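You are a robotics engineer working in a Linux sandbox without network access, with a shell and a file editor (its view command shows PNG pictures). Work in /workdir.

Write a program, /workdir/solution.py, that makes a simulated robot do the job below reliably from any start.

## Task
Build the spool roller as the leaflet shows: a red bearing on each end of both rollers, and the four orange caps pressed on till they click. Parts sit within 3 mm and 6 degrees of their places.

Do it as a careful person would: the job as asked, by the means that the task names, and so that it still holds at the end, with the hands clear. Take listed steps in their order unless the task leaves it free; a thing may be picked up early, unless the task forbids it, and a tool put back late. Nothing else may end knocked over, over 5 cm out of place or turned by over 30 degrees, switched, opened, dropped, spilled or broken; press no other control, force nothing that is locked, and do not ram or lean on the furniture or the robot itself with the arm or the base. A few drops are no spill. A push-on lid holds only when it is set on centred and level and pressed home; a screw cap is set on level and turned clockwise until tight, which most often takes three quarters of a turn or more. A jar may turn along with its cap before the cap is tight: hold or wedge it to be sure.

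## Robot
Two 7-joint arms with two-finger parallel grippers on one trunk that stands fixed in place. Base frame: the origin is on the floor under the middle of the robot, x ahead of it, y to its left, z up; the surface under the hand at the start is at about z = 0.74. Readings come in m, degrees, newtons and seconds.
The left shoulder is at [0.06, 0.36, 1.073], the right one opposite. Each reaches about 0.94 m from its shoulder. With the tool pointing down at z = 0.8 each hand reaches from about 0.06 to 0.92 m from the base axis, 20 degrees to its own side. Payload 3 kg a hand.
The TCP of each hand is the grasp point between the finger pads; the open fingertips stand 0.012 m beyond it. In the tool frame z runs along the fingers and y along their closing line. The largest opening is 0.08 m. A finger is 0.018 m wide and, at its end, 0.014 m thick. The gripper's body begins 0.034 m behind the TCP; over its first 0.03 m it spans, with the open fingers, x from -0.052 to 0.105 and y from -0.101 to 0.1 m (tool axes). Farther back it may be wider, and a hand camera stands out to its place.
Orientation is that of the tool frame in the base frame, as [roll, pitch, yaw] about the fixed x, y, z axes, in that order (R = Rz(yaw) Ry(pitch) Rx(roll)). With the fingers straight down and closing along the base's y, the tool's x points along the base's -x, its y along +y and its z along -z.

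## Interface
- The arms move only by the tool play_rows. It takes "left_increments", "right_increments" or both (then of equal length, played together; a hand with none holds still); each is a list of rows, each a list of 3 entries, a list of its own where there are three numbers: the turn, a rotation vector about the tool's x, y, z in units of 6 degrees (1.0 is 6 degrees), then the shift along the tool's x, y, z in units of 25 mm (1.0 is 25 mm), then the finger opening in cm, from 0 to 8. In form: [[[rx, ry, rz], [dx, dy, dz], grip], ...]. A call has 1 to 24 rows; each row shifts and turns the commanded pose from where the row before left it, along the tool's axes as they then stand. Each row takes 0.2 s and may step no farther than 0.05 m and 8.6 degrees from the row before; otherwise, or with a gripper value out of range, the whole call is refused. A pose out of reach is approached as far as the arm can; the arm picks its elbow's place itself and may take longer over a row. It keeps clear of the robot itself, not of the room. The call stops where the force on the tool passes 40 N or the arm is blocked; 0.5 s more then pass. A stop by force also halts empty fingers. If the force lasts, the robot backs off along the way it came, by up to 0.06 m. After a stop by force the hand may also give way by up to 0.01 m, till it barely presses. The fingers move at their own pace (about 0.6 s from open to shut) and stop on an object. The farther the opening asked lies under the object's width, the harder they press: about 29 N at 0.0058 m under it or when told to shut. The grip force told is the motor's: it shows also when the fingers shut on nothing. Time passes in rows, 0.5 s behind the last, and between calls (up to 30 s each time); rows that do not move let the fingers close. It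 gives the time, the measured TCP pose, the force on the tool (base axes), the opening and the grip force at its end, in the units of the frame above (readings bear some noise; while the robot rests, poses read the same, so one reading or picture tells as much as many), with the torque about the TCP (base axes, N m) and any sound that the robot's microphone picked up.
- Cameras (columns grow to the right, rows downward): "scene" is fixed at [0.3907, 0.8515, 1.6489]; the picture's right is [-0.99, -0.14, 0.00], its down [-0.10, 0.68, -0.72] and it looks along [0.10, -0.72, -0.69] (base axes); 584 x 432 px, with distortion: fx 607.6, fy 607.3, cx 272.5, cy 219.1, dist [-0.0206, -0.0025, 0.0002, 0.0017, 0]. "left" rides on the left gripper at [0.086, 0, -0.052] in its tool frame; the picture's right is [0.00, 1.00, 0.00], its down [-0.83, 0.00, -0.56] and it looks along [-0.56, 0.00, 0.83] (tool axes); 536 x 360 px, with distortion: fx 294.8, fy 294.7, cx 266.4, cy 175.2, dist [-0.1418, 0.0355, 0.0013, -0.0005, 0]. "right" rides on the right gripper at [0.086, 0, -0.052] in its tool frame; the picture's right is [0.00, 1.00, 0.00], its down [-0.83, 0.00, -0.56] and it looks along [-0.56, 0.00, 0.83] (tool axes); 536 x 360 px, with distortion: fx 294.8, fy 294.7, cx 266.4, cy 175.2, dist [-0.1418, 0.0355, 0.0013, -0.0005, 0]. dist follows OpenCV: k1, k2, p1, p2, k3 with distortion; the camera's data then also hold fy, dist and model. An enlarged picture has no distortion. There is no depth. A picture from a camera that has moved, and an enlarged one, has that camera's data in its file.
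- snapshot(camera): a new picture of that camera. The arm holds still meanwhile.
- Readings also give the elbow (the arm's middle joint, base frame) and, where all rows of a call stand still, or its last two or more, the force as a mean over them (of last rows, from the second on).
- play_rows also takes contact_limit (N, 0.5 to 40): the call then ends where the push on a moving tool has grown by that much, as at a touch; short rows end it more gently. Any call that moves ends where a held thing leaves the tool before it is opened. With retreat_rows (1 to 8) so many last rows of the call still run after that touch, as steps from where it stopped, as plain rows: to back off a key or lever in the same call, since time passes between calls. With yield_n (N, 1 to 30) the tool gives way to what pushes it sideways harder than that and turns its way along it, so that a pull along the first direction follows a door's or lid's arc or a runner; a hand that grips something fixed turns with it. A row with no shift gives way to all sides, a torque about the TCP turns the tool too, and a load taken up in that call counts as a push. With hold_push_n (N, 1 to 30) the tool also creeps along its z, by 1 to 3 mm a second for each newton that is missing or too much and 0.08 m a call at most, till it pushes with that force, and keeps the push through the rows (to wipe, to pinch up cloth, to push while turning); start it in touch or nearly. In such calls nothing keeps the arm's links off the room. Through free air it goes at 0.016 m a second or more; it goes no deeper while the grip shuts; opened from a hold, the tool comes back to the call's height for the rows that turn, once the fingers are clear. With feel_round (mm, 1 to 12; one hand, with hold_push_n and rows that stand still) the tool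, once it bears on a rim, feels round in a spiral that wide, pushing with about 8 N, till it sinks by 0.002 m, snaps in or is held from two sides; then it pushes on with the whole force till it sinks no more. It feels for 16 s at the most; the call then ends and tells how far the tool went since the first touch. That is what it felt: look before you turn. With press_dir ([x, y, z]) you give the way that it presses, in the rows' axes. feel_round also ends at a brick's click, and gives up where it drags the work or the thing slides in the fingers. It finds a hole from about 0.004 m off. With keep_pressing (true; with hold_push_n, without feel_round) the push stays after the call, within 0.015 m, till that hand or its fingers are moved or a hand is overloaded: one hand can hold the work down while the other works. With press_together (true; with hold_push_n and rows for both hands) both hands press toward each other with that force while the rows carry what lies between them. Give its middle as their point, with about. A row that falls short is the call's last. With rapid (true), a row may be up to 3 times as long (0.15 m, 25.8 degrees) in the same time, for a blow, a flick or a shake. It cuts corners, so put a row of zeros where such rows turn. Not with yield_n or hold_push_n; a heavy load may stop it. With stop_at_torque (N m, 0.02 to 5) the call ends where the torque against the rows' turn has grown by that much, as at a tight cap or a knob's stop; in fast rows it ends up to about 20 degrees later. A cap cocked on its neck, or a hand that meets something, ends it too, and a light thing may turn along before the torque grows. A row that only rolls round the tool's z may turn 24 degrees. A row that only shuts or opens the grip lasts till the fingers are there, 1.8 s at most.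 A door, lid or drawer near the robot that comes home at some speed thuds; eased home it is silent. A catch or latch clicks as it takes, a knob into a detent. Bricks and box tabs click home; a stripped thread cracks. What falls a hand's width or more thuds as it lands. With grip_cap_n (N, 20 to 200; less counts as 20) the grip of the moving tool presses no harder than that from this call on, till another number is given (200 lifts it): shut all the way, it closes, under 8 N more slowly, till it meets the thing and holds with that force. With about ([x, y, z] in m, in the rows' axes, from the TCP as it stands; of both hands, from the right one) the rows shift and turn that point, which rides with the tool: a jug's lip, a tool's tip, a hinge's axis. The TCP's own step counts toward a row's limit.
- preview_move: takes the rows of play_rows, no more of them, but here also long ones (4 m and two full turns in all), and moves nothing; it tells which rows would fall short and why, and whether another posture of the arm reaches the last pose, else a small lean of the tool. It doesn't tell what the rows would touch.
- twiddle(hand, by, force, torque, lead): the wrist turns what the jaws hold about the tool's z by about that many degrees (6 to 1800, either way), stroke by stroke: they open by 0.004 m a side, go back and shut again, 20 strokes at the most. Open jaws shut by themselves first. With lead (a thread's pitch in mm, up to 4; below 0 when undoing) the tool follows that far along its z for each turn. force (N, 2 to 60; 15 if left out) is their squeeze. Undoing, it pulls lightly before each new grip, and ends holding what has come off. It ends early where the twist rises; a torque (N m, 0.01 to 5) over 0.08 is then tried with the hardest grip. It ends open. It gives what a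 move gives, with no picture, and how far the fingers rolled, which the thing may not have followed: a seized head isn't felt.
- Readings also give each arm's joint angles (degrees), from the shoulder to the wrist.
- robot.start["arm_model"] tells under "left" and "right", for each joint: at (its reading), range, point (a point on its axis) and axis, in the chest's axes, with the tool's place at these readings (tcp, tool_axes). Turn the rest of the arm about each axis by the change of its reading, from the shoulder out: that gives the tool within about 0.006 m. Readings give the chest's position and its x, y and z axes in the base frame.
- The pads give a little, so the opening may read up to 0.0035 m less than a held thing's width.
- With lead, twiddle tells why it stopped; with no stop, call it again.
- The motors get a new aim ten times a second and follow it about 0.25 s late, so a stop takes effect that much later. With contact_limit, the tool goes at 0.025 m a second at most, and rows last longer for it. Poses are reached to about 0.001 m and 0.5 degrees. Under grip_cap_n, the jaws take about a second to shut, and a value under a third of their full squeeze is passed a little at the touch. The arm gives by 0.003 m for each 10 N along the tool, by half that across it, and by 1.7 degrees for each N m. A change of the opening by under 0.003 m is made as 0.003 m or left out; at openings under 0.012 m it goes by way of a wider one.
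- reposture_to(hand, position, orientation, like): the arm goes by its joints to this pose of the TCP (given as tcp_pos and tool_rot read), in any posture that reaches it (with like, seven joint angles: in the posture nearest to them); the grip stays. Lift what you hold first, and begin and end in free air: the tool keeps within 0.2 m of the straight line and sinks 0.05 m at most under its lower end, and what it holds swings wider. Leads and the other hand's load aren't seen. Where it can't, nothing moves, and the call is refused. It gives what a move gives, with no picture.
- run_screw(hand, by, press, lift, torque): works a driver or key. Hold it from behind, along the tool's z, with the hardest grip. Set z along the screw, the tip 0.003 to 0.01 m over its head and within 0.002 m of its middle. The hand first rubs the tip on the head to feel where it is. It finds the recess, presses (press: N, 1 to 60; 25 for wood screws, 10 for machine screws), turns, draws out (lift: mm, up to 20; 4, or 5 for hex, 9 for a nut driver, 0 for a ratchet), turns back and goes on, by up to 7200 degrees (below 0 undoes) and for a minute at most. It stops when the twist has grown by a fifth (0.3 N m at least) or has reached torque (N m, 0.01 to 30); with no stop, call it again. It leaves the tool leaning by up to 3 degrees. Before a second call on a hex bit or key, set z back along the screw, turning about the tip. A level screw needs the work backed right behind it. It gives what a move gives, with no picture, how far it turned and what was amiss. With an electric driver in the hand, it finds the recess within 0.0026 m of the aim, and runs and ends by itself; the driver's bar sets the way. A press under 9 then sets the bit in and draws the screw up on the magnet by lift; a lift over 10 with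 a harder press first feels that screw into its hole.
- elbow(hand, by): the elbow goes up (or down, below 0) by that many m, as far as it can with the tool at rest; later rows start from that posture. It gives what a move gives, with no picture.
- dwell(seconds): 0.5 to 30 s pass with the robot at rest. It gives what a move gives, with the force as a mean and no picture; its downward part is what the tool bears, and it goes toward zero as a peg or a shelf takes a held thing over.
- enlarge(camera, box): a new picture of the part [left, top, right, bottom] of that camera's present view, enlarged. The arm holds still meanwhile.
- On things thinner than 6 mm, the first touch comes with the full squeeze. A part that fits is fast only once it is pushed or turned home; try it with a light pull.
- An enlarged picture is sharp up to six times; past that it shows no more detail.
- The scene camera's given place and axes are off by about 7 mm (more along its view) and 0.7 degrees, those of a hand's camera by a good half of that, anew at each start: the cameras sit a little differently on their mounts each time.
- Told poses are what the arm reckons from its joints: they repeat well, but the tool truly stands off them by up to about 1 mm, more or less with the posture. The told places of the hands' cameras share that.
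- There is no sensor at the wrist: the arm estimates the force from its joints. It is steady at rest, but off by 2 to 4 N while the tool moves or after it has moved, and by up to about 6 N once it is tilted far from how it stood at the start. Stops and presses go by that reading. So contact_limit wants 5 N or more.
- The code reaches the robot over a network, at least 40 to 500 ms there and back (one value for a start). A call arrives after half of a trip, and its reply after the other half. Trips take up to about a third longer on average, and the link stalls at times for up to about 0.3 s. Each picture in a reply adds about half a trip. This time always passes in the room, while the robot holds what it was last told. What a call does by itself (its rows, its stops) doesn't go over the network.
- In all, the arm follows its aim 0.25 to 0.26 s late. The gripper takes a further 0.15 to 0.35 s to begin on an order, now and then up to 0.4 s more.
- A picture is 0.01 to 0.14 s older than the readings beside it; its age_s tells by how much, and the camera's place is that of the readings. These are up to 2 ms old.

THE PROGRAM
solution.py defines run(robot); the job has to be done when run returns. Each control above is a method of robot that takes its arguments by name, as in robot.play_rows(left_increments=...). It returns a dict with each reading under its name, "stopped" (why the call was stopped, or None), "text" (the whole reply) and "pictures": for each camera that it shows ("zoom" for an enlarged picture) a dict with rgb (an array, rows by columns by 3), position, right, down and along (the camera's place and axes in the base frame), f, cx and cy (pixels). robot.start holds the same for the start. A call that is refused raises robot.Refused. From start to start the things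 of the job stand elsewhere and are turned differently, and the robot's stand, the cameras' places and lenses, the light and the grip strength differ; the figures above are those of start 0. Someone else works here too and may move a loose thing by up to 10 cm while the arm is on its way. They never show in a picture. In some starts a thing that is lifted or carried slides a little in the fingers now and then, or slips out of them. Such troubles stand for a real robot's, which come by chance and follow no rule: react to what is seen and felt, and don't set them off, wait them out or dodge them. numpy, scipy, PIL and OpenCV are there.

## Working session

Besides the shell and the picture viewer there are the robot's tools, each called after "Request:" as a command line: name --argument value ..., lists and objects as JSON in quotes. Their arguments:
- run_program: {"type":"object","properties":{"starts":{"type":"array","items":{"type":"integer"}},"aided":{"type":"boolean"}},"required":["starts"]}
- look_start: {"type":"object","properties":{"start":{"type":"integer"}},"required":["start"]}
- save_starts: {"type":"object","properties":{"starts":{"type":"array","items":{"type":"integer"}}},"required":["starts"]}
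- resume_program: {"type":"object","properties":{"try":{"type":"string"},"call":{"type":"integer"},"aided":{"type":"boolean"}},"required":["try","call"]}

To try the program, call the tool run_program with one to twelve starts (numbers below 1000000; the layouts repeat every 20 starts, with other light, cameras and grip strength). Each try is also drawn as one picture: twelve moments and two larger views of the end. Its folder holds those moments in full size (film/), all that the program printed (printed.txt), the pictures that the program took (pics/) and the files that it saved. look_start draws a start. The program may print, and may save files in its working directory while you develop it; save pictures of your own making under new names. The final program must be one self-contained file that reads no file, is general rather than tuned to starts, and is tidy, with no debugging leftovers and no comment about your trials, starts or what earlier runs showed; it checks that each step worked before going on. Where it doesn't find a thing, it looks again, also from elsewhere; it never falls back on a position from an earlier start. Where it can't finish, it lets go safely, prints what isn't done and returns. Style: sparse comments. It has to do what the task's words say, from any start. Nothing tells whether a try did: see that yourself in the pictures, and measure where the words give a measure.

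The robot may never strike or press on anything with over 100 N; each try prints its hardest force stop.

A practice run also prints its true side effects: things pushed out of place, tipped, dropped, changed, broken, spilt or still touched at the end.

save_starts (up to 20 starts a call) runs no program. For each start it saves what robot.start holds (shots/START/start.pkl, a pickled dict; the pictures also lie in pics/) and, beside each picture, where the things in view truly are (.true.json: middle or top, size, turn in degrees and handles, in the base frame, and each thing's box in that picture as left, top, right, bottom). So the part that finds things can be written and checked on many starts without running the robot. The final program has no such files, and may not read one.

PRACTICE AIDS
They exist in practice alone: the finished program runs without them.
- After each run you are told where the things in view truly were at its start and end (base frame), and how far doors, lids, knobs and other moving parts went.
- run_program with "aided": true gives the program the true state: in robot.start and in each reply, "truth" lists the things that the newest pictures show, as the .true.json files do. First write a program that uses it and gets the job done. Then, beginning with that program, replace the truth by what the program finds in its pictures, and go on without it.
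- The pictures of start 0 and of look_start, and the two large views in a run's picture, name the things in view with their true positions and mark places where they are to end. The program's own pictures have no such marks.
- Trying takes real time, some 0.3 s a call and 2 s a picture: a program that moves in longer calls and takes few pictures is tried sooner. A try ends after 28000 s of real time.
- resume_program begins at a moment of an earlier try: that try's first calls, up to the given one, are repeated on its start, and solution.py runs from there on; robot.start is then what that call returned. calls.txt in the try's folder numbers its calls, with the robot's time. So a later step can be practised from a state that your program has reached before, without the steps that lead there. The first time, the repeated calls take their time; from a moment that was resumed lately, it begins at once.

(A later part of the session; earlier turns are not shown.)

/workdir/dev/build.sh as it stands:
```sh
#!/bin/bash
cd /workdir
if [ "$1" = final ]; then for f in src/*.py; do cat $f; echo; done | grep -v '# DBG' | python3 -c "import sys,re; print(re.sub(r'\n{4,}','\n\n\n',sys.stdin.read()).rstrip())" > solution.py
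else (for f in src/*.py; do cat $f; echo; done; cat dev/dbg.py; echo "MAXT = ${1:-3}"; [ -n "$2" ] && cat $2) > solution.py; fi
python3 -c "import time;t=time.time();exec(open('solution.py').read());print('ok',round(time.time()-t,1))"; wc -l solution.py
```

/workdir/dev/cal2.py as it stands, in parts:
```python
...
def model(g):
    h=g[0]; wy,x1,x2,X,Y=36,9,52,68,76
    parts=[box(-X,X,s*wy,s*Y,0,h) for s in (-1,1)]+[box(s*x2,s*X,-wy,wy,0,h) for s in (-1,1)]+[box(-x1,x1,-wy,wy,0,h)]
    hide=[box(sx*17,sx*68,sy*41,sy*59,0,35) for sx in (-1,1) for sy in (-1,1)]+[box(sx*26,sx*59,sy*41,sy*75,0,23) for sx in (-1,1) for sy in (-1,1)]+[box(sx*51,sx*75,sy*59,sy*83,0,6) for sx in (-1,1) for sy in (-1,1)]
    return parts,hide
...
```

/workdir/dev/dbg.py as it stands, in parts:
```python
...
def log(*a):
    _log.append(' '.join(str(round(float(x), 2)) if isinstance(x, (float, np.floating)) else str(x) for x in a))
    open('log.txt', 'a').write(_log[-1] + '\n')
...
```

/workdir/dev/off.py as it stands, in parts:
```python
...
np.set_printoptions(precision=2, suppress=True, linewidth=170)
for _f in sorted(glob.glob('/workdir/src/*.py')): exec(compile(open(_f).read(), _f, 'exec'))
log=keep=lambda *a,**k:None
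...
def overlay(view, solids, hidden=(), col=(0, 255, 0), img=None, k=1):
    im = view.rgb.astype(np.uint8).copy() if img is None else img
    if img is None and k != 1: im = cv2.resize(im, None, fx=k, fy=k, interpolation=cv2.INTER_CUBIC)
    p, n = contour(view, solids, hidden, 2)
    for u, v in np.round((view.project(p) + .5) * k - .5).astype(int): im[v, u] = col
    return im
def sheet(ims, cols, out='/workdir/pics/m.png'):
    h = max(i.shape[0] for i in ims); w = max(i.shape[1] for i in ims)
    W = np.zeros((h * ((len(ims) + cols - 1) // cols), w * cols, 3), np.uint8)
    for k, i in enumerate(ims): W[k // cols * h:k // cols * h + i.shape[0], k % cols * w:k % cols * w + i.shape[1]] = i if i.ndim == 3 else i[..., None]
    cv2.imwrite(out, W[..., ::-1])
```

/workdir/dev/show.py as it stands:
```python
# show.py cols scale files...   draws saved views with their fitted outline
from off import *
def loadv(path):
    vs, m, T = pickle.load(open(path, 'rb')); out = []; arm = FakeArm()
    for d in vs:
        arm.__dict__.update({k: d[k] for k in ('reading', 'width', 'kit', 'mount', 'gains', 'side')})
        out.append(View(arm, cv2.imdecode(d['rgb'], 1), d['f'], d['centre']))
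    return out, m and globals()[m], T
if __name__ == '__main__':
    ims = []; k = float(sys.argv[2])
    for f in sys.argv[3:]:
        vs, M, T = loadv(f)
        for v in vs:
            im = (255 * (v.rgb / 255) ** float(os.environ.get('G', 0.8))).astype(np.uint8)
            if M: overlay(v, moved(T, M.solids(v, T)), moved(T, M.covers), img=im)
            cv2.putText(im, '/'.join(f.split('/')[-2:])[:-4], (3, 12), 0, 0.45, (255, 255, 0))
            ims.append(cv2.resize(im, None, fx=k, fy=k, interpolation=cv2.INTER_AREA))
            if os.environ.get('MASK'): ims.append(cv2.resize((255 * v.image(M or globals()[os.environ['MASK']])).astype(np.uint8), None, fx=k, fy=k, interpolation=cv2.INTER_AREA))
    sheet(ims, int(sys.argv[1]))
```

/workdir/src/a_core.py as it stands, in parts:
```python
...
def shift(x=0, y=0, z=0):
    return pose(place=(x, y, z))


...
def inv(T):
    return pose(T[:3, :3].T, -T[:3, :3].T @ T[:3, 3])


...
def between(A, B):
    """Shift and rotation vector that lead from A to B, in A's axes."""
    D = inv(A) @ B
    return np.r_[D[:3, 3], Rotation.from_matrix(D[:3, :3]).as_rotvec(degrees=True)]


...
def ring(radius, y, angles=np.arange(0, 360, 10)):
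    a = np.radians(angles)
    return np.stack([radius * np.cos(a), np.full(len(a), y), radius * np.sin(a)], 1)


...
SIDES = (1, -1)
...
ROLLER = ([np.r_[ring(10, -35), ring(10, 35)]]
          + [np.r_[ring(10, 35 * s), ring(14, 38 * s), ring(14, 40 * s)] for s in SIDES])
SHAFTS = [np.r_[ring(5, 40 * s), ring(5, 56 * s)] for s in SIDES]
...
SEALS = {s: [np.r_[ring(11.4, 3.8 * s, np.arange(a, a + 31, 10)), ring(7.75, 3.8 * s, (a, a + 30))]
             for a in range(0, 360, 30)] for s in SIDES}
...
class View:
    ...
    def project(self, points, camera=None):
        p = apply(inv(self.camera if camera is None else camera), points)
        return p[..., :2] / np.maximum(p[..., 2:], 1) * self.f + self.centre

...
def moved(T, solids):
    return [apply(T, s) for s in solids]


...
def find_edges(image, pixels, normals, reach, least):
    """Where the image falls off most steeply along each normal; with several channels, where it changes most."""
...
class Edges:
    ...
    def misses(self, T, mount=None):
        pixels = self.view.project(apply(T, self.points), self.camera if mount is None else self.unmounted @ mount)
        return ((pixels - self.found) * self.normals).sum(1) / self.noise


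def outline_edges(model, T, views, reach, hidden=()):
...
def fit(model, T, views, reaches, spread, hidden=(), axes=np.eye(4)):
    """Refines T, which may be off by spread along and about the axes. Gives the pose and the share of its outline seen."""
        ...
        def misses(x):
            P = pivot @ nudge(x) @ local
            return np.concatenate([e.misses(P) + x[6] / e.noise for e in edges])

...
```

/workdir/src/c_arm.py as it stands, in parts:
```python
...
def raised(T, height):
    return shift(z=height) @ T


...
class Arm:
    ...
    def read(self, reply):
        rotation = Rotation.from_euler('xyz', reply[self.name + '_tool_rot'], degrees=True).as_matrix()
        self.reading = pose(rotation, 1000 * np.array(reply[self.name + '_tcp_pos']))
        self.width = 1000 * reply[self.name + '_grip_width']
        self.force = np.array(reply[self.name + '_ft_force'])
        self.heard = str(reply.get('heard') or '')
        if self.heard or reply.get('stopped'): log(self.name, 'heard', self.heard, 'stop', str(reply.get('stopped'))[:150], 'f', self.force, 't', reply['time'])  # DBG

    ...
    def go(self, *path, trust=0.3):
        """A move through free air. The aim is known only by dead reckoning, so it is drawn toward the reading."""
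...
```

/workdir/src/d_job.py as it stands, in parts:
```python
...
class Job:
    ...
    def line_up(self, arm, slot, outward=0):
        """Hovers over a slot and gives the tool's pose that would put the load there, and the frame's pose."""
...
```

View /workdir/pics/m.png

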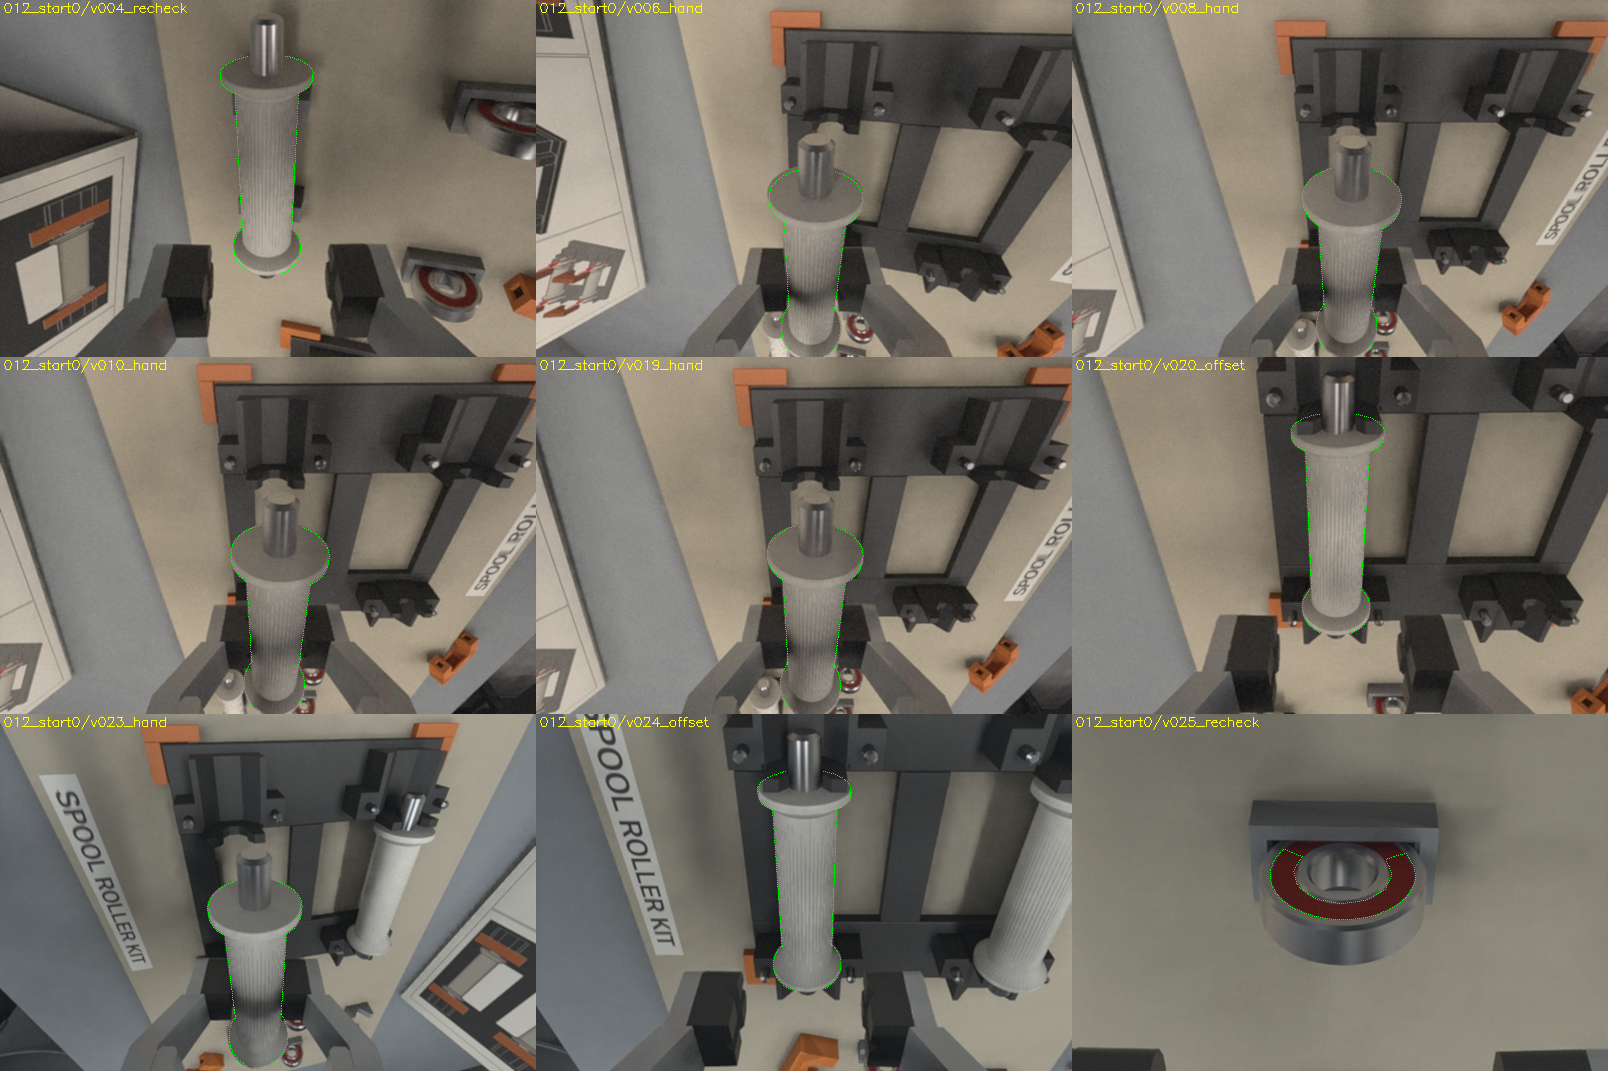

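```bash
cd /workdir && cat > dev/t7.py <<'EOF'
from show import *
R='/workdir/runs/012_start0/'
class RollerF(Roller):
    edge=0.012
    @staticmethod
    def image(r,g,b): return np.dstack([r,g,b])
ims=[]
for n in (6,8,10,12,14,19,23):
    (v,),M,T=loadv(glob.glob(R+f'v{n:03d}*')[0])
    tool=v.tool
    T2,sh=fit(RollerF,T,[v],(1.5,1,0.6),(5,0.5,5,1,12,1),(),tool)
    a=inv(tool)@T; b=inv(tool)@T2
    print(n,a[:3,3],a[:3,1]*57.3,'|',b[:3,3],b[:3,1]*57.3,round(sh,2))
    ims.append(overlay(v,moved(T2,ROLLER),moved(T2,SHAFTS),k=2)[280:720,380:720])
for n in (4,17,21,20,24):
    (v,),M,T=loadv(glob.glob(R+f'v{n:03d}*')[0])
    T2,sh=fit(RollerF,T,[v],(1.5,1,0.6),(4,4,4,2,2,8),())
    print(n,T[:3,3],T2[:3,3],round(sh,2))
sheet(ims,4)
EOF
cd dev && python3 t7.py
```

```text
6 [-2.04  0.77  6.01] [-57.3   -0.38  -0.64] | [-0.29  0.49  5.56] [-57.3   -0.58   0.24] 0.73
8 [0.58 0.58 4.1 ] [-57.28  -0.34   1.4 ] | [0.49 0.55 4.23] [-57.28  -0.35   1.34] 0.85
10 [0.36 0.5  4.09] [-57.29  -0.53   0.82] | [0.62 0.36 4.53] [-57.28  -0.64   1.46] 0.91
12 [0.7  0.58 3.84] [-57.27  -0.33   1.82] | [0.56 0.39 4.47] [-57.25  -0.63   2.35] 0.87
14 [0.68 0.51 3.95] [-57.28  -0.32   1.41] | [0.39 0.46 4.56] [-57.27  -0.4    1.7 ] 0.91
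19 [-0.65  0.47  5.01] [57.3   0.37  0.19] | [-0.02  0.28  4.09] [57.29  0.6   0.69] 0.9
23 [0.4  0.11 4.65] [57.3  -0.08 -0.09] | [ 0.5  -0.22  4.73] [57.3   0.35 -0.03] 0.96
4 [  79.82 -204.68   18.49] [  80.1  -204.39   16.87] 0.86
17 [ -85.42 -130.21   14.95] [ -84.72 -129.99   13.74] 0.91
21 [ 80.36 204.5   19.11] [ 80.61 204.32  17.7 ] 0.95
20 [41.93  0.54 27.03] [41.93  1.62 25.31] 0.93
24 [-41.76  -0.15  27.11] [-41.8   -1.57  25.03] 0.86
```

View /workdir/pics/m.png

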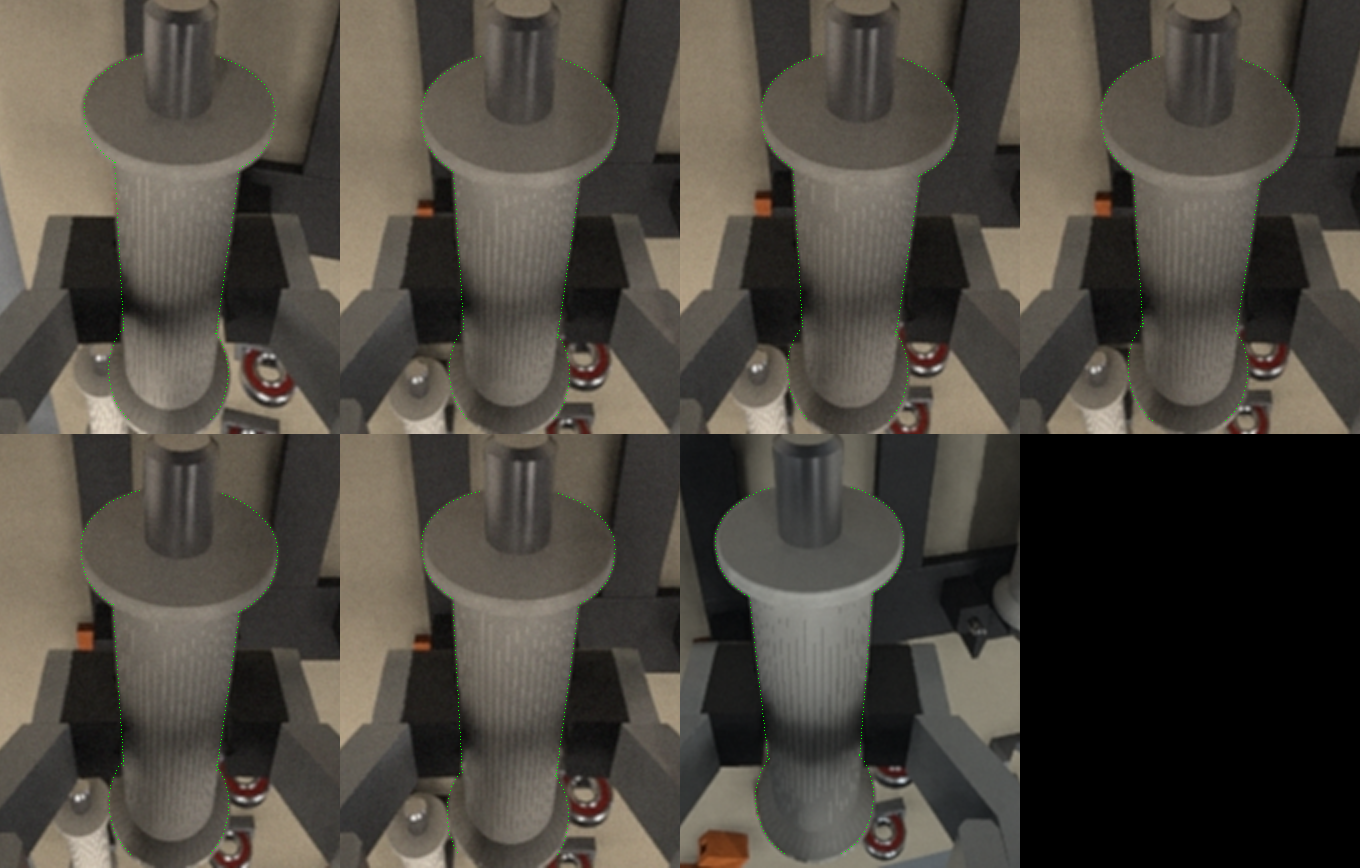

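```bash
cd /workdir && cat > dev/t8.py <<'EOF'
from show import *
R='/workdir/runs/012_start0/'
class RollerF(Roller):
    edge=0.012
    @staticmethod
    def image(r,g,b): return np.dstack([r,g,b])
A=np.arange(0,360,6)
def shape(rb,rf,c,L,y1=35,y2=38):
    return [np.r_[ring(rb,-y1,A),ring(rb,y1,A)]]+[np.r_[ring(rb,y1*s,A),ring(rf,y2*s,A),ring(rf,(L-c)*s,A),ring(rf-c,L*s,A)] for s in SIDES]
V={n:loadv(glob.glob(R+f'v{n:03d}*')[0]) for n in (4,17,21,20,24,8,10,19,23)}
for P in [(10,14,0,40),(10,14,0.5,40),(9.8,14,0.5,40),(9.8,14,0,40),(9.8,13.8,0.5,40),(9.6,14,0.5,40),(9.8,14,0.5,40,35.5,38.5),(9.8,14,0.5,40,34,38)]:
    RollerF.shape=shape(*P); out=[]; res=[]
    for n,((v,),M,T) in V.items():
        if n in (8,10,19,23):
            T2,sh=fit(RollerF,T,[v],(1.5,1,0.6),(5,5,5,12,12,1),(),v.tool); out.append((inv(v.tool)@T2)[[0,2],3])
        else:
            T2,sh=fit(RollerF,T,[v],(1.5,1,0.6),(4,4,4,2,2,8),()); out.append(T2[1:3,3])
        e=outline_edges(RollerF,T2,[v],0.6); m=np.concatenate([q.misses(T2) for q in e]); res.append(np.median(abs(m)))
    print(P,' '.join(str(o.round(1)) for o in out),np.array(res),np.mean(res).round(3))
EOF
cd dev && python3 t8.py
```

```text
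(10, 14, 0, 40) [-204.2   16.5] [-130.1   13.9] [204.3  17.7] [ 1.8 25.1] [-1.4 25.3] [0.6 4.2] [0.6 4.5] [0.7 2.9] [0.2 5. ] [0.42 0.23 0.25 0.8  0.75 0.21 0.17 0.58 0.27] 0.41
(10, 14, 0.5, 40) [-205.    17.7] [-130.6   15. ] [205.   18.8] [ 1.8 25.4] [-1.8 24.9] [1.3 3.8] [1.3 4.1] [0.4 4.5] [1.1 4.4] [0.4  0.38 0.29 0.73 0.78 0.25 0.12 0.27 0.19] 0.38
(9.8, 14, 0.5, 40) [-204.8   17.3] [-130.3   14.3] [204.6  18. ] [ 1.2 25.8] [-1.3 25.4] [0.8 4.2] [1.1 4.3] [-0.1  4.8] [0.5 4.9] [0.58 0.31 0.56 1.02 1.11 0.64 0.33 0.77 0.6 ] 0.658
(9.8, 14, 0, 40) [-203.9   16. ] [-129.7   13.1] [203.8  16.9] [ 1.5 25.2] [-1.7 24.8] [0.2 4.6] [0.1 5.1] [-0.5  4.4] [-0.   5.3] [0.84 0.5  0.83 1.11 1.15 0.55 0.61 0.67 0.51] 0.751
(9.8, 13.8, 0.5, 40) [-205.    17.8] [-130.6   15.1] [205.1  18.9] [ 0.9 26.4] [-1.1 25.9] [1.4 3.6] [1.7 3.7] [0.5 4.4] [1.4 4.1] [0.52 0.24 0.41 1.02 1.1  0.63 0.22 0.64 0.33] 0.569
(9.6, 14, 0.5, 40) [-204.5   16.8] [-130.    13.8] [204.2  17.3] [ 1.1 25.9] [-0.8 25.9] [0.4 4.5] [0.8 4.7] [0.2 3.8] [0.6 4.8] [0.92 0.74 1.05 1.5  1.3  1.08 0.52 0.77 0.44] 0.925
(9.8, 14, 0.5, 40, 35.5, 38.5) [-205.    17.8] [-130.5   14.9] [204.9  18.7] [ 1.5 25.7] [-1.3 25.6] [1.1 4. ] [1.3 3.9] [-0.1  4.7] [0.7 4.7] [0.47 0.27 0.42 1.12 1.11 0.6  0.32 0.86 0.66] 0.648
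(9.8, 14, 0.5, 40, 34, 38) [-204.6   17.1] [-130.3   14.2] [204.6  18. ] [ 1.  25.9] [-0.7 26. ] [0.7 4.4] [1.  4.4] [0.6 3.7] [0.5 4.9] [0.66 0.33 0.54 0.99 0.95 0.72 0.42 0.33 0.58] 0.613
```

```bash
cd /workdir && cat > dev/sub.py <<'EOF'
def sub(f, a, b):
    f = '/workdir/src/' + {'a': 'a_core', 'b': 'b_models', 'c': 'c_arm', 'd': 'd_job'}[f] + '.py'
    s = open(f).read(); assert s.count(a) == 1, (f, s.count(a), a); open(f, 'w').write(s.replace(a, b))
EOF
cat > dev/t9.py <<'EOF'
from show import *
R='/workdir/runs/012_start0/'
class BF(Bearing):
    edge=0.012
    @staticmethod
    def image(r,g,b): return np.dstack([r,g,b])
(v,),M,T=loadv(R+'v025_recheck.pkl')
for ro,ri in ((11.4,7.75),(11.2,7.75),(11.2,7.5),(11.4,7.5),(11,7.6)):
    SEALS.update({s: [np.r_[ring(ro, 3.8 * s, np.arange(a, a + 31, 10)), ring(ri, 3.8 * s, (a, a + 30))] for a in range(0, 360, 30)] for s in SIDES})
    for M in (Bearing,BF):
        T2,sh=fit(M,T,[v],(1.5,1,0.6),(4,4,4,2,2,8),())
        e=outline_edges(M,T2,[v],0.6); m=np.concatenate([q.misses(T2) for q in e])
        print(ro,ri,M.__name__,T2[:3,3],T2[:3,1]*57.3,round(sh,2),np.median(abs(m)).round(2))
im=cv2.resize(v.rgb[80:280,160:380].astype(np.uint8),None,fx=4,fy=4,interpolation=cv2.INTER_CUBIC)
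sheet([im,cv2.resize((255*v.image(Bearing)[80:280,160:380]).astype(np.uint8),None,fx=4,fy=4)],2)
EOF
cd dev && python3 t9.py
```

```text
11.4 7.75 Bearing [  5.32 227.26   9.88] [-0.13 57.27 -1.87] 0.89 0.19
11.4 7.75 BF [  5.34 227.63  10.31] [-0.27 57.26 -2.1 ] 0.85 0.25
11.2 7.75 Bearing [  5.32 228.2   11.03] [-0.08 57.27 -1.93] 0.92 0.41
11.2 7.75 BF [  5.35 228.48  11.39] [-0.3  57.25 -2.28] 0.83 0.45
11.2 7.5 Bearing [  5.35 229.22  12.22] [-0.07 57.27 -1.74] 0.92 0.13
11.2 7.5 BF [  5.38 229.54  12.63] [-0.33 57.26 -2.06] 0.85 0.27
11.4 7.5 Bearing [  5.33 228.17  10.96] [-0.09 57.27 -1.72] 0.9 0.31
11.4 7.5 BF [  5.36 228.55  11.51] [-0.31 57.25 -2.39] 0.85 0.42
11 7.6 Bearing [  5.35 229.83  12.98] [-0.09 57.27 -1.89] 0.92 0.39
11 7.6 BF [  5.39 230.14  13.37] [-0.34 57.26 -2.21] 0.83 0.41
```

View /workdir/pics/m.png

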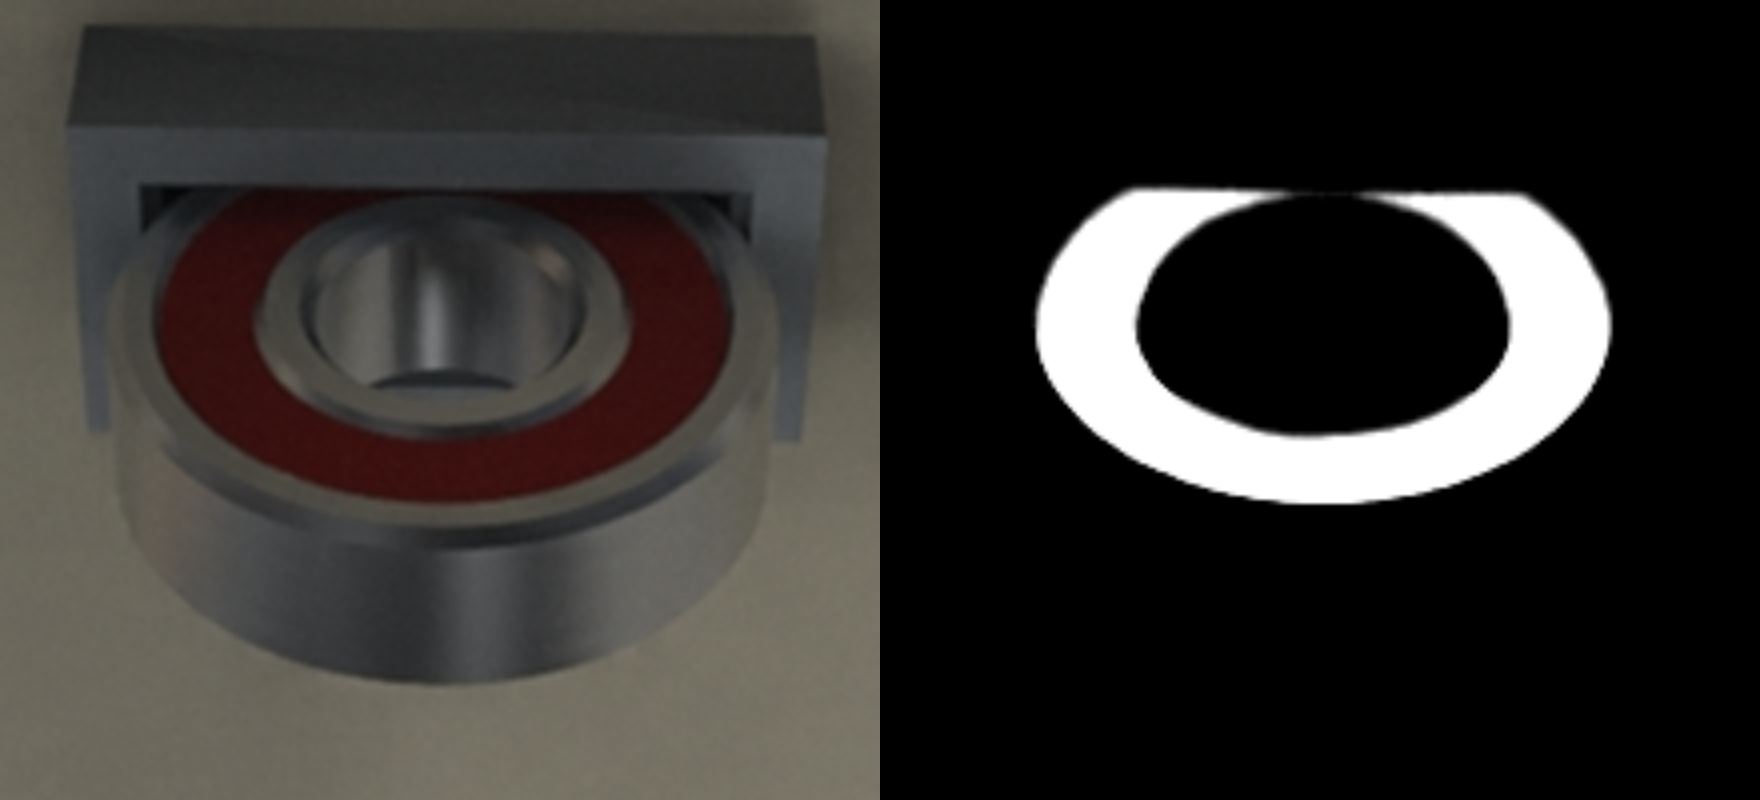

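```bash
cd /workdir/dev && python3 - <<'EOF'
from sub import sub
sub('a', "ring(11.4, 3.8 * s", "ring(11.12, 3.8 * s")
sub('a', "ring(7.75, 3.8 * s", "ring(7.45, 3.8 * s")
sub('a', "ring(14, 38 * s), ring(14, 40 * s)]", "ring(14, 38 * s), ring(14, 39.6 * s), ring(13.6, 40 * s)]")
sub('a', """        found, good = find_edges(view.image(model), view.project(points), normals, max(2, round(reach * scale)), model.edge)
""", """        source = Colours if reach <= model.fine else model
        found, good = find_edges(view.image(source), view.project(points), normals, max(2, round(reach * scale)), source.edge)
""")
sub('b', "    covers, middle, edge, doubt = [], (0, 0, 0), 0.08, 1\n", "    covers, middle, edge, doubt, fine = [], (0, 0, 0), 0.08, 1, 0\n")
sub('b', "class Frame(Model):", """class Colours(Model):
    edge = 0.012

    @staticmethod
    def image(r, g, b):
        return np.dstack([r, g, b])


class Frame(Model):""")
sub('b', "ROLLER + SHAFTS, 45, 0.5\n    spread = (5, 5, 2, 2, 2, 8)", "ROLLER + SHAFTS, 45, 0.4\n    spread, fine = (5, 5, 2, 2, 2, 8), 1.5")
sub('d', "(4, 7, 0), (8, 5), (38, 33)", "(4, 7, 0), (9, 7.5), (38, 33)")
sub('d', "(8 - depth) / 6", "(9 - depth) / 2")
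sub('d', "(6, 3, 1.5, 1), (4, 4, 0.4, 2, 2, 8), hidden)", "(6, 3, 1.5, 1), (4, 4, 0.1, 2, 2, 8), hidden)")
sub('d', "(3, 1.5, 0.8), spread, hidden, tool)\n        if share", "(3, 1.5, 1.5, 0.8), spread, hidden, tool)\n        if share")
sub('d', """        for along in (0, 1.2, -1.2, 2.4, -2.4):
            goal, frame = self.line_up(arm, slot)
            goal = shift(y=along) @ goal
""", """        for along in (0, 1.3, -1.3, 0, 0.7, -0.7, 2.2, -2.2):
            if along == 0:
                centred, frame = self.line_up(arm, slot)
            goal = shift(y=along) @ centred
""")
sub('c', """            self.go(raised(goal, height), trust=1)
""", """            self.go(raised(goal, height), trust=1)
            log('      home', between(raised(goal, height), self.tool))  # DBG
""")
sub('d', "np.degrees(np.arccos(abs(part.place[2, 1]))).round()", "np.degrees(np.arccos(min(1, abs(part.place[2, 1])))).round()")
EOF
./build.sh 1
```

```text
ok 0.4
1289 solution.py
```

Request:
run_program --starts '[0]' --aided true

```text
start 0: the program ran to its end; ended at 585 s after 409 calls; force stops 0; side effects: none; picture: runs/013_start0/film.png
truly, at the start (base frame, m): white roller middle [0.66, 0.125, 0.771], turned -178.0 degrees; white roller middle [0.66, -0.285, 0.771], turned -178.0 degrees; red ball bearing middle [0.585, 0.07, 0.765], turned -180.0 degrees; red ball bearing middle [0.585, 0.15, 0.765], turned -180.0 degrees; red ball bearing middle [0.585, -0.23, 0.765], turned -180.0 degrees; red ball bearing middle [0.585, -0.31, 0.765], turned -180.0 degrees; orange bearing cap middle [0.452, 0.064, 0.757], turned -158.0 degrees; orange bearing cap middle [0.489, 0.222, 0.758], turned 58.0 degrees; orange bearing cap middle [0.537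, -0.241, 0.758], turned 161.0 degrees; orange bearing cap middle [0.486, -0.316, 0.758], turned -37.0 degrees; black roller frame middle [0.58, -0.08, 0.769], turned -90.0 degrees; spool roller kit board middle [0.58, -0.08, 0.753], turned -90.0 degrees
truly, at the end (base frame, m): white roller middle [0.538, -0.078, 0.78], turned -180.0 degrees; white roller middle [0.622, -0.078, 0.78], turned -180.0 degrees; red ball bearing middle [0.538, -0.03, 0.78], turned 176.0 degrees; red ball bearing middle [0.622, -0.03, 0.78], turned -177.0 degrees; red ball bearing middle [0.538, -0.128, 0.78], turned -2.0 degrees; red ball bearing middle [0.622, -0.128, 0.78], turned 180.0 degrees; orange bearing cap middle [0.538, -0.129, 0.787], turned 90.0 degrees; orange bearing cap middle [0.622, -0.129, 0.787], turned 90.0 degrees; orange bearing cap middle [0.622, -0.03, 0.787], turned -90.0 degrees; orange bearing cap middle [0.538, -0.03, 0.787], turned -90.0 degrees
The spool roller is built.
```

```bash
cd /workdir; grep -v '^   ?' runs/013_start0/log.txt | grep -v sees | sed 's/stopped in row.* f \[/stop f [/'
```

```text
frame 0.91 [570. -82. 752.]
left cal 0.99 [ 3.39  1.18 -3.04 -0.49  0.1  -0.2 ] [579.84 -80.11 751.14]
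right cal 0.99 [-2.55  1.95 -0.91  0.25 -0.41  0.28] [579.92 -79.98 751.64]
plan right roller [  80.36 -204.79   18.16] cost 1.8 1.0 lean 12 twist 15
right recheck [-0.27 -0.19 -0.01 -1.95 -0.82 -0.22] 0.9 0.55
   truth [-0.4 -0.1 -1.2]
right at grasp [ 0.1   0.14  0.59  0.2  -0.15 -0.01]
right grip roller w 19.1 for 20
right frame [ 0.18  0.28  0.08 -0.03] 0.99
right in hand [-0.44  0.13 -0.71 -0.06 -5.6   0.26] 0.94
      home [ 0.21  0.09  0.39  0.11 -0.14  0.14]
      home [-0.1   0.39  0.46  0.14  0.16 -0.16]
      home [-0.14 -0.31 -0.14  0.14  0.16 -0.16]
right heard  stop stop f [ 0.4 -0.4  1.7] t 68.3
right roller short 2.53 [ 0.09  0.09 -2.53  0.02 -0.24  0.04]
      home [-0.01 -0.01 -0.43 -0.18  0.36  0.04]
      home [ 0.32 -0.71  0.3  -0.28 -0.14  0.04]
      home [-0.52  0.19 -0.38  0.22 -0.24  0.04]
right heard  stop stop f [ 0.5 -1.2 -0.2] t 75.3
right roller short 20.33 [  1.68   0.1  -20.26   0.22  -0.14   0.04]
      home [ 0.31  0.19 -0.6  -0.28 -0.14  0.04]
      home [-0.6   0.39  0.52  0.31  0.26  0.13]
      home [ 0.52 -0.11  0.32 -0.23 -0.14 -0.46]
right heard  stop stop f [-0.8  0.3 -0.3] t 82.5
right roller short 16.72 [  1.34  -0.01 -16.68  -0.23  -0.14  -0.46]
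right frame [-0.08 -0.49  0.05 -0.11] 0.9
right in hand [-1.19 -0.19  1.34  0.01  5.85  0.13] 0.98
      home [-0.18 -0.15 -0.09  0.1  -0.09  0.18]
      home [ 0.21  0.05 -0.29  0.1  -0.09  0.18]
      home [ 0.52 -0.15  0.61 -0.01 -0.09 -0.32]
right roller short -0.12 [-0.28  0.25  0.11  0.1   0.21  0.18]
right offset roller [-0.22  1.38 -1.1   0.05  0.    0.24] 0.88
=== filled roller 1 0
plan left roller [ 80.35 205.07  18.24] cost 2.3 1.0 lean 12 twist -15
left recheck [-0.08  0.45  0.02 -0.6  -0.07 -0.16] 0.94 0.88
   truth [ 0.2 -0.5 -1.6]
left at grasp [-0.44 -0.34  0.23  0.1   0.25  0.01]
left grip roller w 19.1 for 20
left frame [ 0.31 -0.12  0.11 -0.08] 0.89
left in hand [0.92 0.1  0.67 0.04 1.23 0.36] 0.96
      home [-0.23 -0.89  0.6   0.2   0.08  0.08]
      home [ 0.06  0.42 -0.1  -0.3   0.18  0.08]
      home [-0.44  0.01 -0.1  -0.01 -0.12 -0.32]
left heard  stop stop f [0.9 0.4 1.6] t 121.0
left roller short 0.49 [ 0.55  0.12 -0.51 -0.   -0.02  0.18]
left offset roller [-0.02 -1.39 -1.33 -0.07 -0.    0.15] 0.83
=== filled roller -1 0
plan left bearing [  5.35 230.13  12.92] cost 0.1 0.0 lean 1 twist -16
left recheck [ 0.1  -0.46  0.   -1.83  0.14  0.89] 0.91 0.86
   truth [ 0.2 -0.4 -0.9]
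left at grasp [-0.15  0.3  -0.12 -0.1   0.09  0.16]
left grip bearing w 24.9 for 26
left frame [-0.11 -0.13  0.05 -0.41] 1.0
left in hand [-1.31  0.43  0.79 -0.05  2.25 -0.05] 1.0
      home [ 0.47  0.15 -0.33  0.19  0.06 -0.1 ]
      home [-0.59 -0.14  0.61 -0.3  -0.34 -0.  ]
      home [ 0.68 -0.25 -0.24  0.29  0.06 -0.1 ]
left bearing short 0.6 [-0.24  0.46 -0.8  -0.2   0.16 -0.  ]
left slide short -0.58
left heard  stop stop f [ 0.5  4.  -1.7] t 150.2
left push 7.13 [42.68 61.7  35.56] [ 0.5  4.  -1.7]
left offset bearing [ 0.15 -1.1   0.06 -0.91 -0.01  0.14] 0.99
=== filled bearing 1 1
plan left bearing [  5.17 150.33  12.94] cost 0.1 0.0 lean 1 twist -16
left recheck [ 0.2  -0.97  0.01 -2.11  1.71  1.27] 0.9 0.84
   truth [ 0.1 -0.8 -0.9]
left at grasp [ 0.03 -0.03 -0.02 -0.21 -0.3  -0.2 ]
left grip bearing w 24.9 for 26
left frame [ 0.28 -0.87 -0.02 -0.13] 1.0
left in hand [-1.17  0.18  0.8   0.1   2.43 -0.04] 1.0
      home [ 0.19 -0.27 -0.1  -0.11  0.23  0.05]
      home [-0.09  0.33  0.51 -0.24 -0.27 -0.45]
      home [-0.24 -0.17 -0.58  0.39  0.13  0.05]
left bearing short -0.3 [-0.2  -0.07  0.11 -0.11 -0.27  0.05]
left slide short 0.11
left heard  stop stop f [1.2 2.8 0.9] t 176.8
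left push 7.4 [-41.92  61.63  35.26] [1.2 2.8 0.9]
left offset bearing [-0.35 -1.12  0.07 -0.83 -0.    0.07] 0.97
=== filled bearing -1 1
plan right bearing [   5.22 -230.1    12.94] cost 0.5 0.0 lean 0 twist 15
right recheck [ 0.2  -0.34 -0.01 -0.83  1.28 -0.25] 0.92 0.83
   truth [-0.5  0.2 -0.4]
right at grasp [ 0.68 -0.3  -0.32 -0.2   0.09  0.14]
right grip bearing w 24.9 for 26
right frame [-0.17 -0.13 -0.13  0.06] 1.0
right in hand [-1.16  0.29  0.91  0.01  1.98  0.16] 1.0
      home [ 0.06  0.27 -0.26 -0.09 -0.01  0.18]
      home [ 0.26  0.27 -0.07 -0.11 -0.01 -0.32]
      home [-0.42 -0.63  0.55  0.2  -0.11 -0.02]
right bearing short 0.24 [ 0.05  0.57 -0.46  0.2  -0.11 -0.02]
right slide short 0.43
right heard  stop stop f [0.4 0.6 0.4] t 209.7
right push 6.55 [ 42.29 -61.64  36.06] [0.4 0.6 0.4]
right offset bearing [ 0.13  1.44  0.03  1.09 -0.    0.22] 0.99
=== filled bearing 1 -1
plan right cap [ -42.62 -161.18    6.3 ] cost 3.2 1.0 lean 0 twist 86
right recheck [ 0.8   0.11  0.22  1.05 -0.3  -0.11] 1.0 0.89
   truth [-0.4 -0.7 -0.1]
right at grasp [0.21 0.02 0.04 0.1  0.   0.08]
right grip cap w 47.6 for 48
right lay down [ -85.  -136.4    6.8] lean 0.0
right heard  stop stop f [-1.2 -0.4  1.9] t 228.2
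plan right bearing [   5.3  -150.16   12.92] cost 0.0 0.0 lean 0 twist 15
right recheck [-0.56  0.4  -0.01  1.34 -1.49 -0.46] 0.91 0.86
   truth [-0.6  0.2 -0.4]
right at grasp [ 0.07  0.39  0.27 -0.3   0.13  0.1 ]
right grip bearing w 24.9 for 26
right frame [ 0.17 -0.15 -0.08  0.26] 1.0
right in hand [-1.27  0.69  0.8   0.01  2.18  0.2 ] 1.0
      home [-0.06 -0.24 -0.01 -0.19 -0.05  0.26]
      home [-0.37 -0.04 -0.4   0.29 -0.15 -0.24]
      home [ 0.25  0.17  0.07 -0.19 -0.05  0.26]
right bearing short -0.59 [-0.64  0.06  0.41  0.19  0.25 -0.14]
right slide short 0.3
right heard  stop stop f [ 0.9 -1.3 -0.3] t 268.2
right push 6.25 [-41.51 -61.59  35.16] [ 0.9 -1.3 -0.3]
right offset bearing [-0.73  1.8   0.05  1.1  -0.01 -0.16] 1.0
=== filled bearing -1 -1
plan right cap [ -85.2  -135.54    6.3 ] cost 1.0 1.0 lean 0 twist 15
right recheck [ 0.52  0.06 -0.16  0.93  0.08  0.11] 0.98 0.83
   truth [-1.  -0.5 -0.1]
right at grasp [-0.04 -0.29  0.04  0.1  -0.1  -0.  ]
right grip cap w 47.6 for 48
   preview left hand would fall short: row 10, 11, 12 (row 10: the arm would meet the other arm; short by 0.02 m and 2.0 degrees; no clear posture reaches the last pose from here; it does with the tool turned by
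   preview left hand would fall short: row 10, 11, 12 (row 10: the arm would meet the other arm; short by 0.012 m and 1.0 degrees; no clear posture reaches the last pose from here; it does with the tool turned b
right in hand [ 0.03  0.51 -0.62  0.46  0.18  0.53] 0.97
left grip cap w 47.3 for 48
left frame [-0.29  0.22  0.02 -0.05] 1.0
left in hand [-0.5   0.22 -0.17 -0.62  1.03 -0.22] 0.99
      home [ 0.25 -0.22 -0.23 -0.12 -0.04  0.28]
      home [ 0.26 -0.02  0.27 -0.13 -0.04 -0.22]
      home [-0.54 -0.02  0.28  0.37 -0.14 -0.22]
left heard  stop stop f [-0.4  0.9  0.7] t 309.8
left cap short 1.72 [ 0.02 -0.03 -1.73 -0.02  0.06  0.28] [-0.4  0.9  0.7]
left heard snap stop stop f [-1.3  2.   2.1] t 316.3
left press 21.82 [-1.3  2.   2.1] True
left offset cap [ 0.25 -0.06 -0.17  0.74 -0.04 -0.01] 0.94
=== filled cap 1 1
plan left cap [-90.85 301.85   6.3 ] cost 2.7 1.0 lean 0 twist 129
left recheck [0.37 0.08 0.82 0.75 0.12 0.07] 0.99 0.97
   truth [ 0.1  0.6 -0.6]
left at grasp [-0.43  0.13  0.74  0.1  -0.   -0.22]
left grip cap w 47.6 for 48
left in hand [ 0.31  0.24 -1.13  0.1   0.03 -0.8 ] 0.97
right grip cap w 47.3 for 48
right frame [-0.29  0.48 -0.13 -0.03] 0.98
right in hand [-0.22  1.15  0.43  0.42  0.77  0.14] 0.78
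      home [-0.47 -0.32 -0.4   0.13 -0.06 -0.21]
      home [ 0.53 -0.32 -0.01  0.13 -0.06  0.29]
      home [-0.17 -0.23 -0.1  -0.37  0.04 -0.21]
right heard  stop stop f [ 1.2 -0.1  0.6] t 366.1
right cap short 5.81 [-0.53 -0.05 -5.8   0.13 -0.06 -0.21] [ 1.2 -0.1  0.6]
right frame [-0.09  0.81 -0.11  0.07] 1.0
right in hand [-0.09 -0.    0.03  0.1   0.06  0.1 ] 0.76
      home [ 0.62  0.3   0.05 -0.27  0.1  -0.01]
      home [-0.18  0.2  -0.44  0.23  0.   -0.01]
      home [-0.18  0.2  -0.04  0.23  0.   -0.01]
right heard  stop stop f [ 0.8 -0.4  0.2] t 375.7
right cap short 6.34 [-0.14 -0.11 -6.35 -0.27  0.1  -0.01] [ 0.8 -0.4  0.2]
right frame [-0.28  0.88 -0.08 -0.04] 0.96
right in hand [-0.08  0.18  0.39 -0.71  0.34 -0.3 ] 0.79
      home [ 0.1   0.04  0.07 -0.07  0.34  0.08]
      home [-0.2  -0.16  0.18 -0.07 -0.16  0.08]
      home [-0.21 -0.26 -0.62 -0.07 -0.16  0.08]
right heard  stop stop f [ 1.7 -0.1 -0.1] t 385.4
right cap short 5.82 [ 0.7  -0.34 -5.84 -0.17 -0.16  0.08] [ 1.7 -0.1 -0.1]
right frame [-0.    0.87 -0.07 -0.02] 0.96
right in hand [ 0.02  0.02 -0.03 -0.09  0.12 -0.1 ] 0.74
      home [-0.61  0.52  0.77  0.24 -0.04 -0.11]
      home [-0.23 -0.18 -0.43  0.24 -0.04 -0.11]
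      home [ 0.66 -0.28 -0.75 -0.26  0.06 -0.11]
right heard  stop stop f [0.6 0.9 0.6] t 395.1
right cap short 5.81 [-0.43 -0.37 -5.83 -0.26  0.06 -0.11] [0.6 0.9 0.6]
right frame [-0.38  0.78 -0.14  0.  ] 0.98
right in hand [-0.01 -0.   -0.    0.   -0.07  0.  ] 0.75
      home [-0.17  0.27  0.29  0.05 -0.01  0.32]
      home [ 0.62 -0.04 -0.13  0.04 -0.01 -0.18]
      home [-0.38  0.07  0.09  0.04 -0.01 -0.18]
right heard  stop stop f [ 0.7 -0.3  0.3] t 404.7
right cap short 5.83 [-0.58  0.57 -5.81  0.04 -0.11 -0.18] [ 0.7 -0.3  0.3]
right frame [ 0.12  0.63 -0.16  0.09] 0.98
right in hand [ 0.02 -0.   -0.02  0.03 -0.08  0.03] 0.75
      home [ 0.29 -0.25  0.24  0.08 -0.19  0.33]
      home [-0.03 -0.35 -0.76 -0.33  0.41 -0.16]
      home [-0.21  0.55  0.25  0.07 -0.09 -0.17]
right heard  stop stop f [ 1.3 -0.2  0.9] t 414.6
right cap short 1.64 [-0.14 -0.35 -1.66  0.07 -0.09 -0.17] [ 1.3 -0.2  0.9]
right heard snap stop stop f [-1.  -0.6  4.6] t 421.0
right press 21.52 [-1.  -0.6  4.6] True
right offset cap [-0.09  0.29 -0.33 -0.98 -0.15 -0.51] 0.98
=== filled cap 1 -1
plan right cap [ -93.71 -236.02    6.3 ] cost 2.3 1.0 lean 0 twist -113
right recheck [0.5  0.04 0.64 0.38 0.2  0.08] 1.0 0.96
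   truth [ 0.6  0.2 -0.1]
right at grasp [ 0.26 -0.12  0.24 -0.    0.   -0.03]
right grip cap w 47.6 for 48
right in hand [ 0.77  0.52 -1.21  0.44 -0.03  0.19] 0.95
left grip cap w 47.6 for 48
left frame [ 0.34  0.06 -0.05  0.11] 0.98
left in hand [-0.16  0.59  0.72 -0.29  0.6  -0.42] 0.99
      home [-0.01 -0.03 -0.84 -0.11  0.14 -0.01]
      home [ 0.11 -0.12  0.46 -0.11  0.14 -0.01]
      home [-0.5  -0.22 -0.33  0.29 -0.46 -0.  ]
left heard  stop stop f [-0.7  2.3  0.2] t 470.7
left cap short 6.14 [-0.35  0.25 -6.14 -0.11  0.14 -0.01] [-0.7  2.3  0.2]
left frame [ 0.02 -0.01 -0.13  0.08] 1.0
left in hand [ 0.15 -0.02 -0.12  0.04 -0.1   0.07] 0.98
      home [-0.16 -0.04 -0.14 -0.08  0.14  0.04]
      home [-0.06 -0.14  0.26 -0.08  0.14  0.04]
      home [ 0.34  0.36 -0.15 -0.08 -0.36  0.04]
left heard  stop stop f [0.  1.1 0.4] t 480.3
left cap short 6.34 [-0.21  0.14 -6.34 -0.08  0.14  0.04] [0.  1.1 0.4]
left frame [ 0.19  0.02 -0.18  0.02] 0.98
left in hand [ 0.01 -0.01 -0.02 -0.03  0.08 -0.  ] 0.98
      home [ 0.25 -0.38  0.38 -0.11  0.12 -0.12]
      home [ 0.15  0.52 -0.32 -0.11  0.12 -0.12]
      home [-0.35 -0.28 -0.01  0.29 -0.48 -0.12]
left heard  stop stop f [-0.1  0.3  1.4] t 490.1
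left cap short 2.13 [-0.47 -0.18 -2.11 -0.1   0.12  0.38] [-0.1  0.3  1.4]
left heard snap stop stop f [-1.4  2.3  3.7] t 496.6
left press 21.93 [-1.4  2.3  3.7] True
left offset cap [ 0.27  0.01 -0.01  0.8   0.54 -0.28] 0.98
=== filled cap -1 1
plan left cap [-127.57  144.27    5.06] cost 10.0 9.25 lean 1 twist -82
left recheck [0.34 0.33 0.19 1.19 0.26 2.3 ] 0.92 0.95
   truth [-0.2  0.1 -0.8]
left at grasp [ 0.45 -0.33 -0.41 -0.08 -0.24  0.07]
left grip cap w 24.9 for 24.8
left lay down [-80.47 194.53  14.63] lean 10.14
plan left cap [-87.62 192.81   6.3 ] cost 1.4 1.0 lean 0 twist -59
left recheck [ 0.48  0.07  0.68  0.82 -0.33 -0.11] 1.0 0.92
   truth [-0.  -0.1 -0.6]
left at grasp [ 0.51  0.6   0.14 -0.3  -0.1   0.07]
left grip cap w 47.6 for 48
   preview right hand would fall short: row 10 (row 10: the arm would meet the other arm; short by 0.042 m and 0.0 degrees; no clear posture reaches the last pose from here; it does with the tool turned by [11.0
   preview right hand would fall short: row 10 (row 10: the arm would meet the other arm; short by 0.032 m and 0.0 degrees; no clear posture reaches the last pose from here; it does with the tool turned by [0.0,
left in hand [ 0.04  0.63 -1.37 -0.28 -0.2  -0.89] 0.97
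right grip cap w 47.3 for 48
right frame [ 0.17  0.61 -0.27 -0.  ] 0.98
right in hand [0.2  1.07 0.31 0.31 0.51 0.27] 0.8
      home [ 0.48  0.16 -0.58  0.17 -0.08  0.2 ]
      home [-0.1   0.26  1.13  0.17 -0.08  0.2 ]
      home [-0.12 -0.04 -0.47 -0.34  0.03 -0.3 ]
right heard  stop stop f [-0.4  0.8  1.8] t 571.6
right cap short 1.87 [-0.13  0.17 -1.87 -0.04  0.02 -0.  ] [-0.4  0.8  1.8]
right heard snap stop stop f [-0.7  0.5  1.7] t 578.0
right press 21.94 [-0.7  0.5  1.7] True
right offset cap [-0.25  0.32  0.07 -0.96  0.3   0.3 ] 0.95
=== filled cap -1 -1
```

```bash
cd /workdir && R=runs/013_start0; ls $R | grep hand | tr '\n' ' '; F=($(ls $R/*hand*)); MASK=1 python3 dev/show.py 4 0.9 ${F[0]} ${F[3]} ${F[7]} ${F[8]} ${F[10]} ${F[17]} ${F[21]} ${F[20]}
```

```text
v006_hand.pkl v008_hand.pkl v012_hand.pkl v016_hand.pkl v020_hand.pkl v024_hand.pkl v030_hand.pkl v033_hand.pkl v035_hand.pkl v038_hand.pkl v040_hand.pkl v042_hand.pkl v044_hand.pkl v046_hand.pkl v048_hand.pkl v050_hand.pkl v053_hand.pkl v055_hand.pkl v057_hand.pkl v059_hand.pkl v064_hand.pkl v066_hand.pkl 
```

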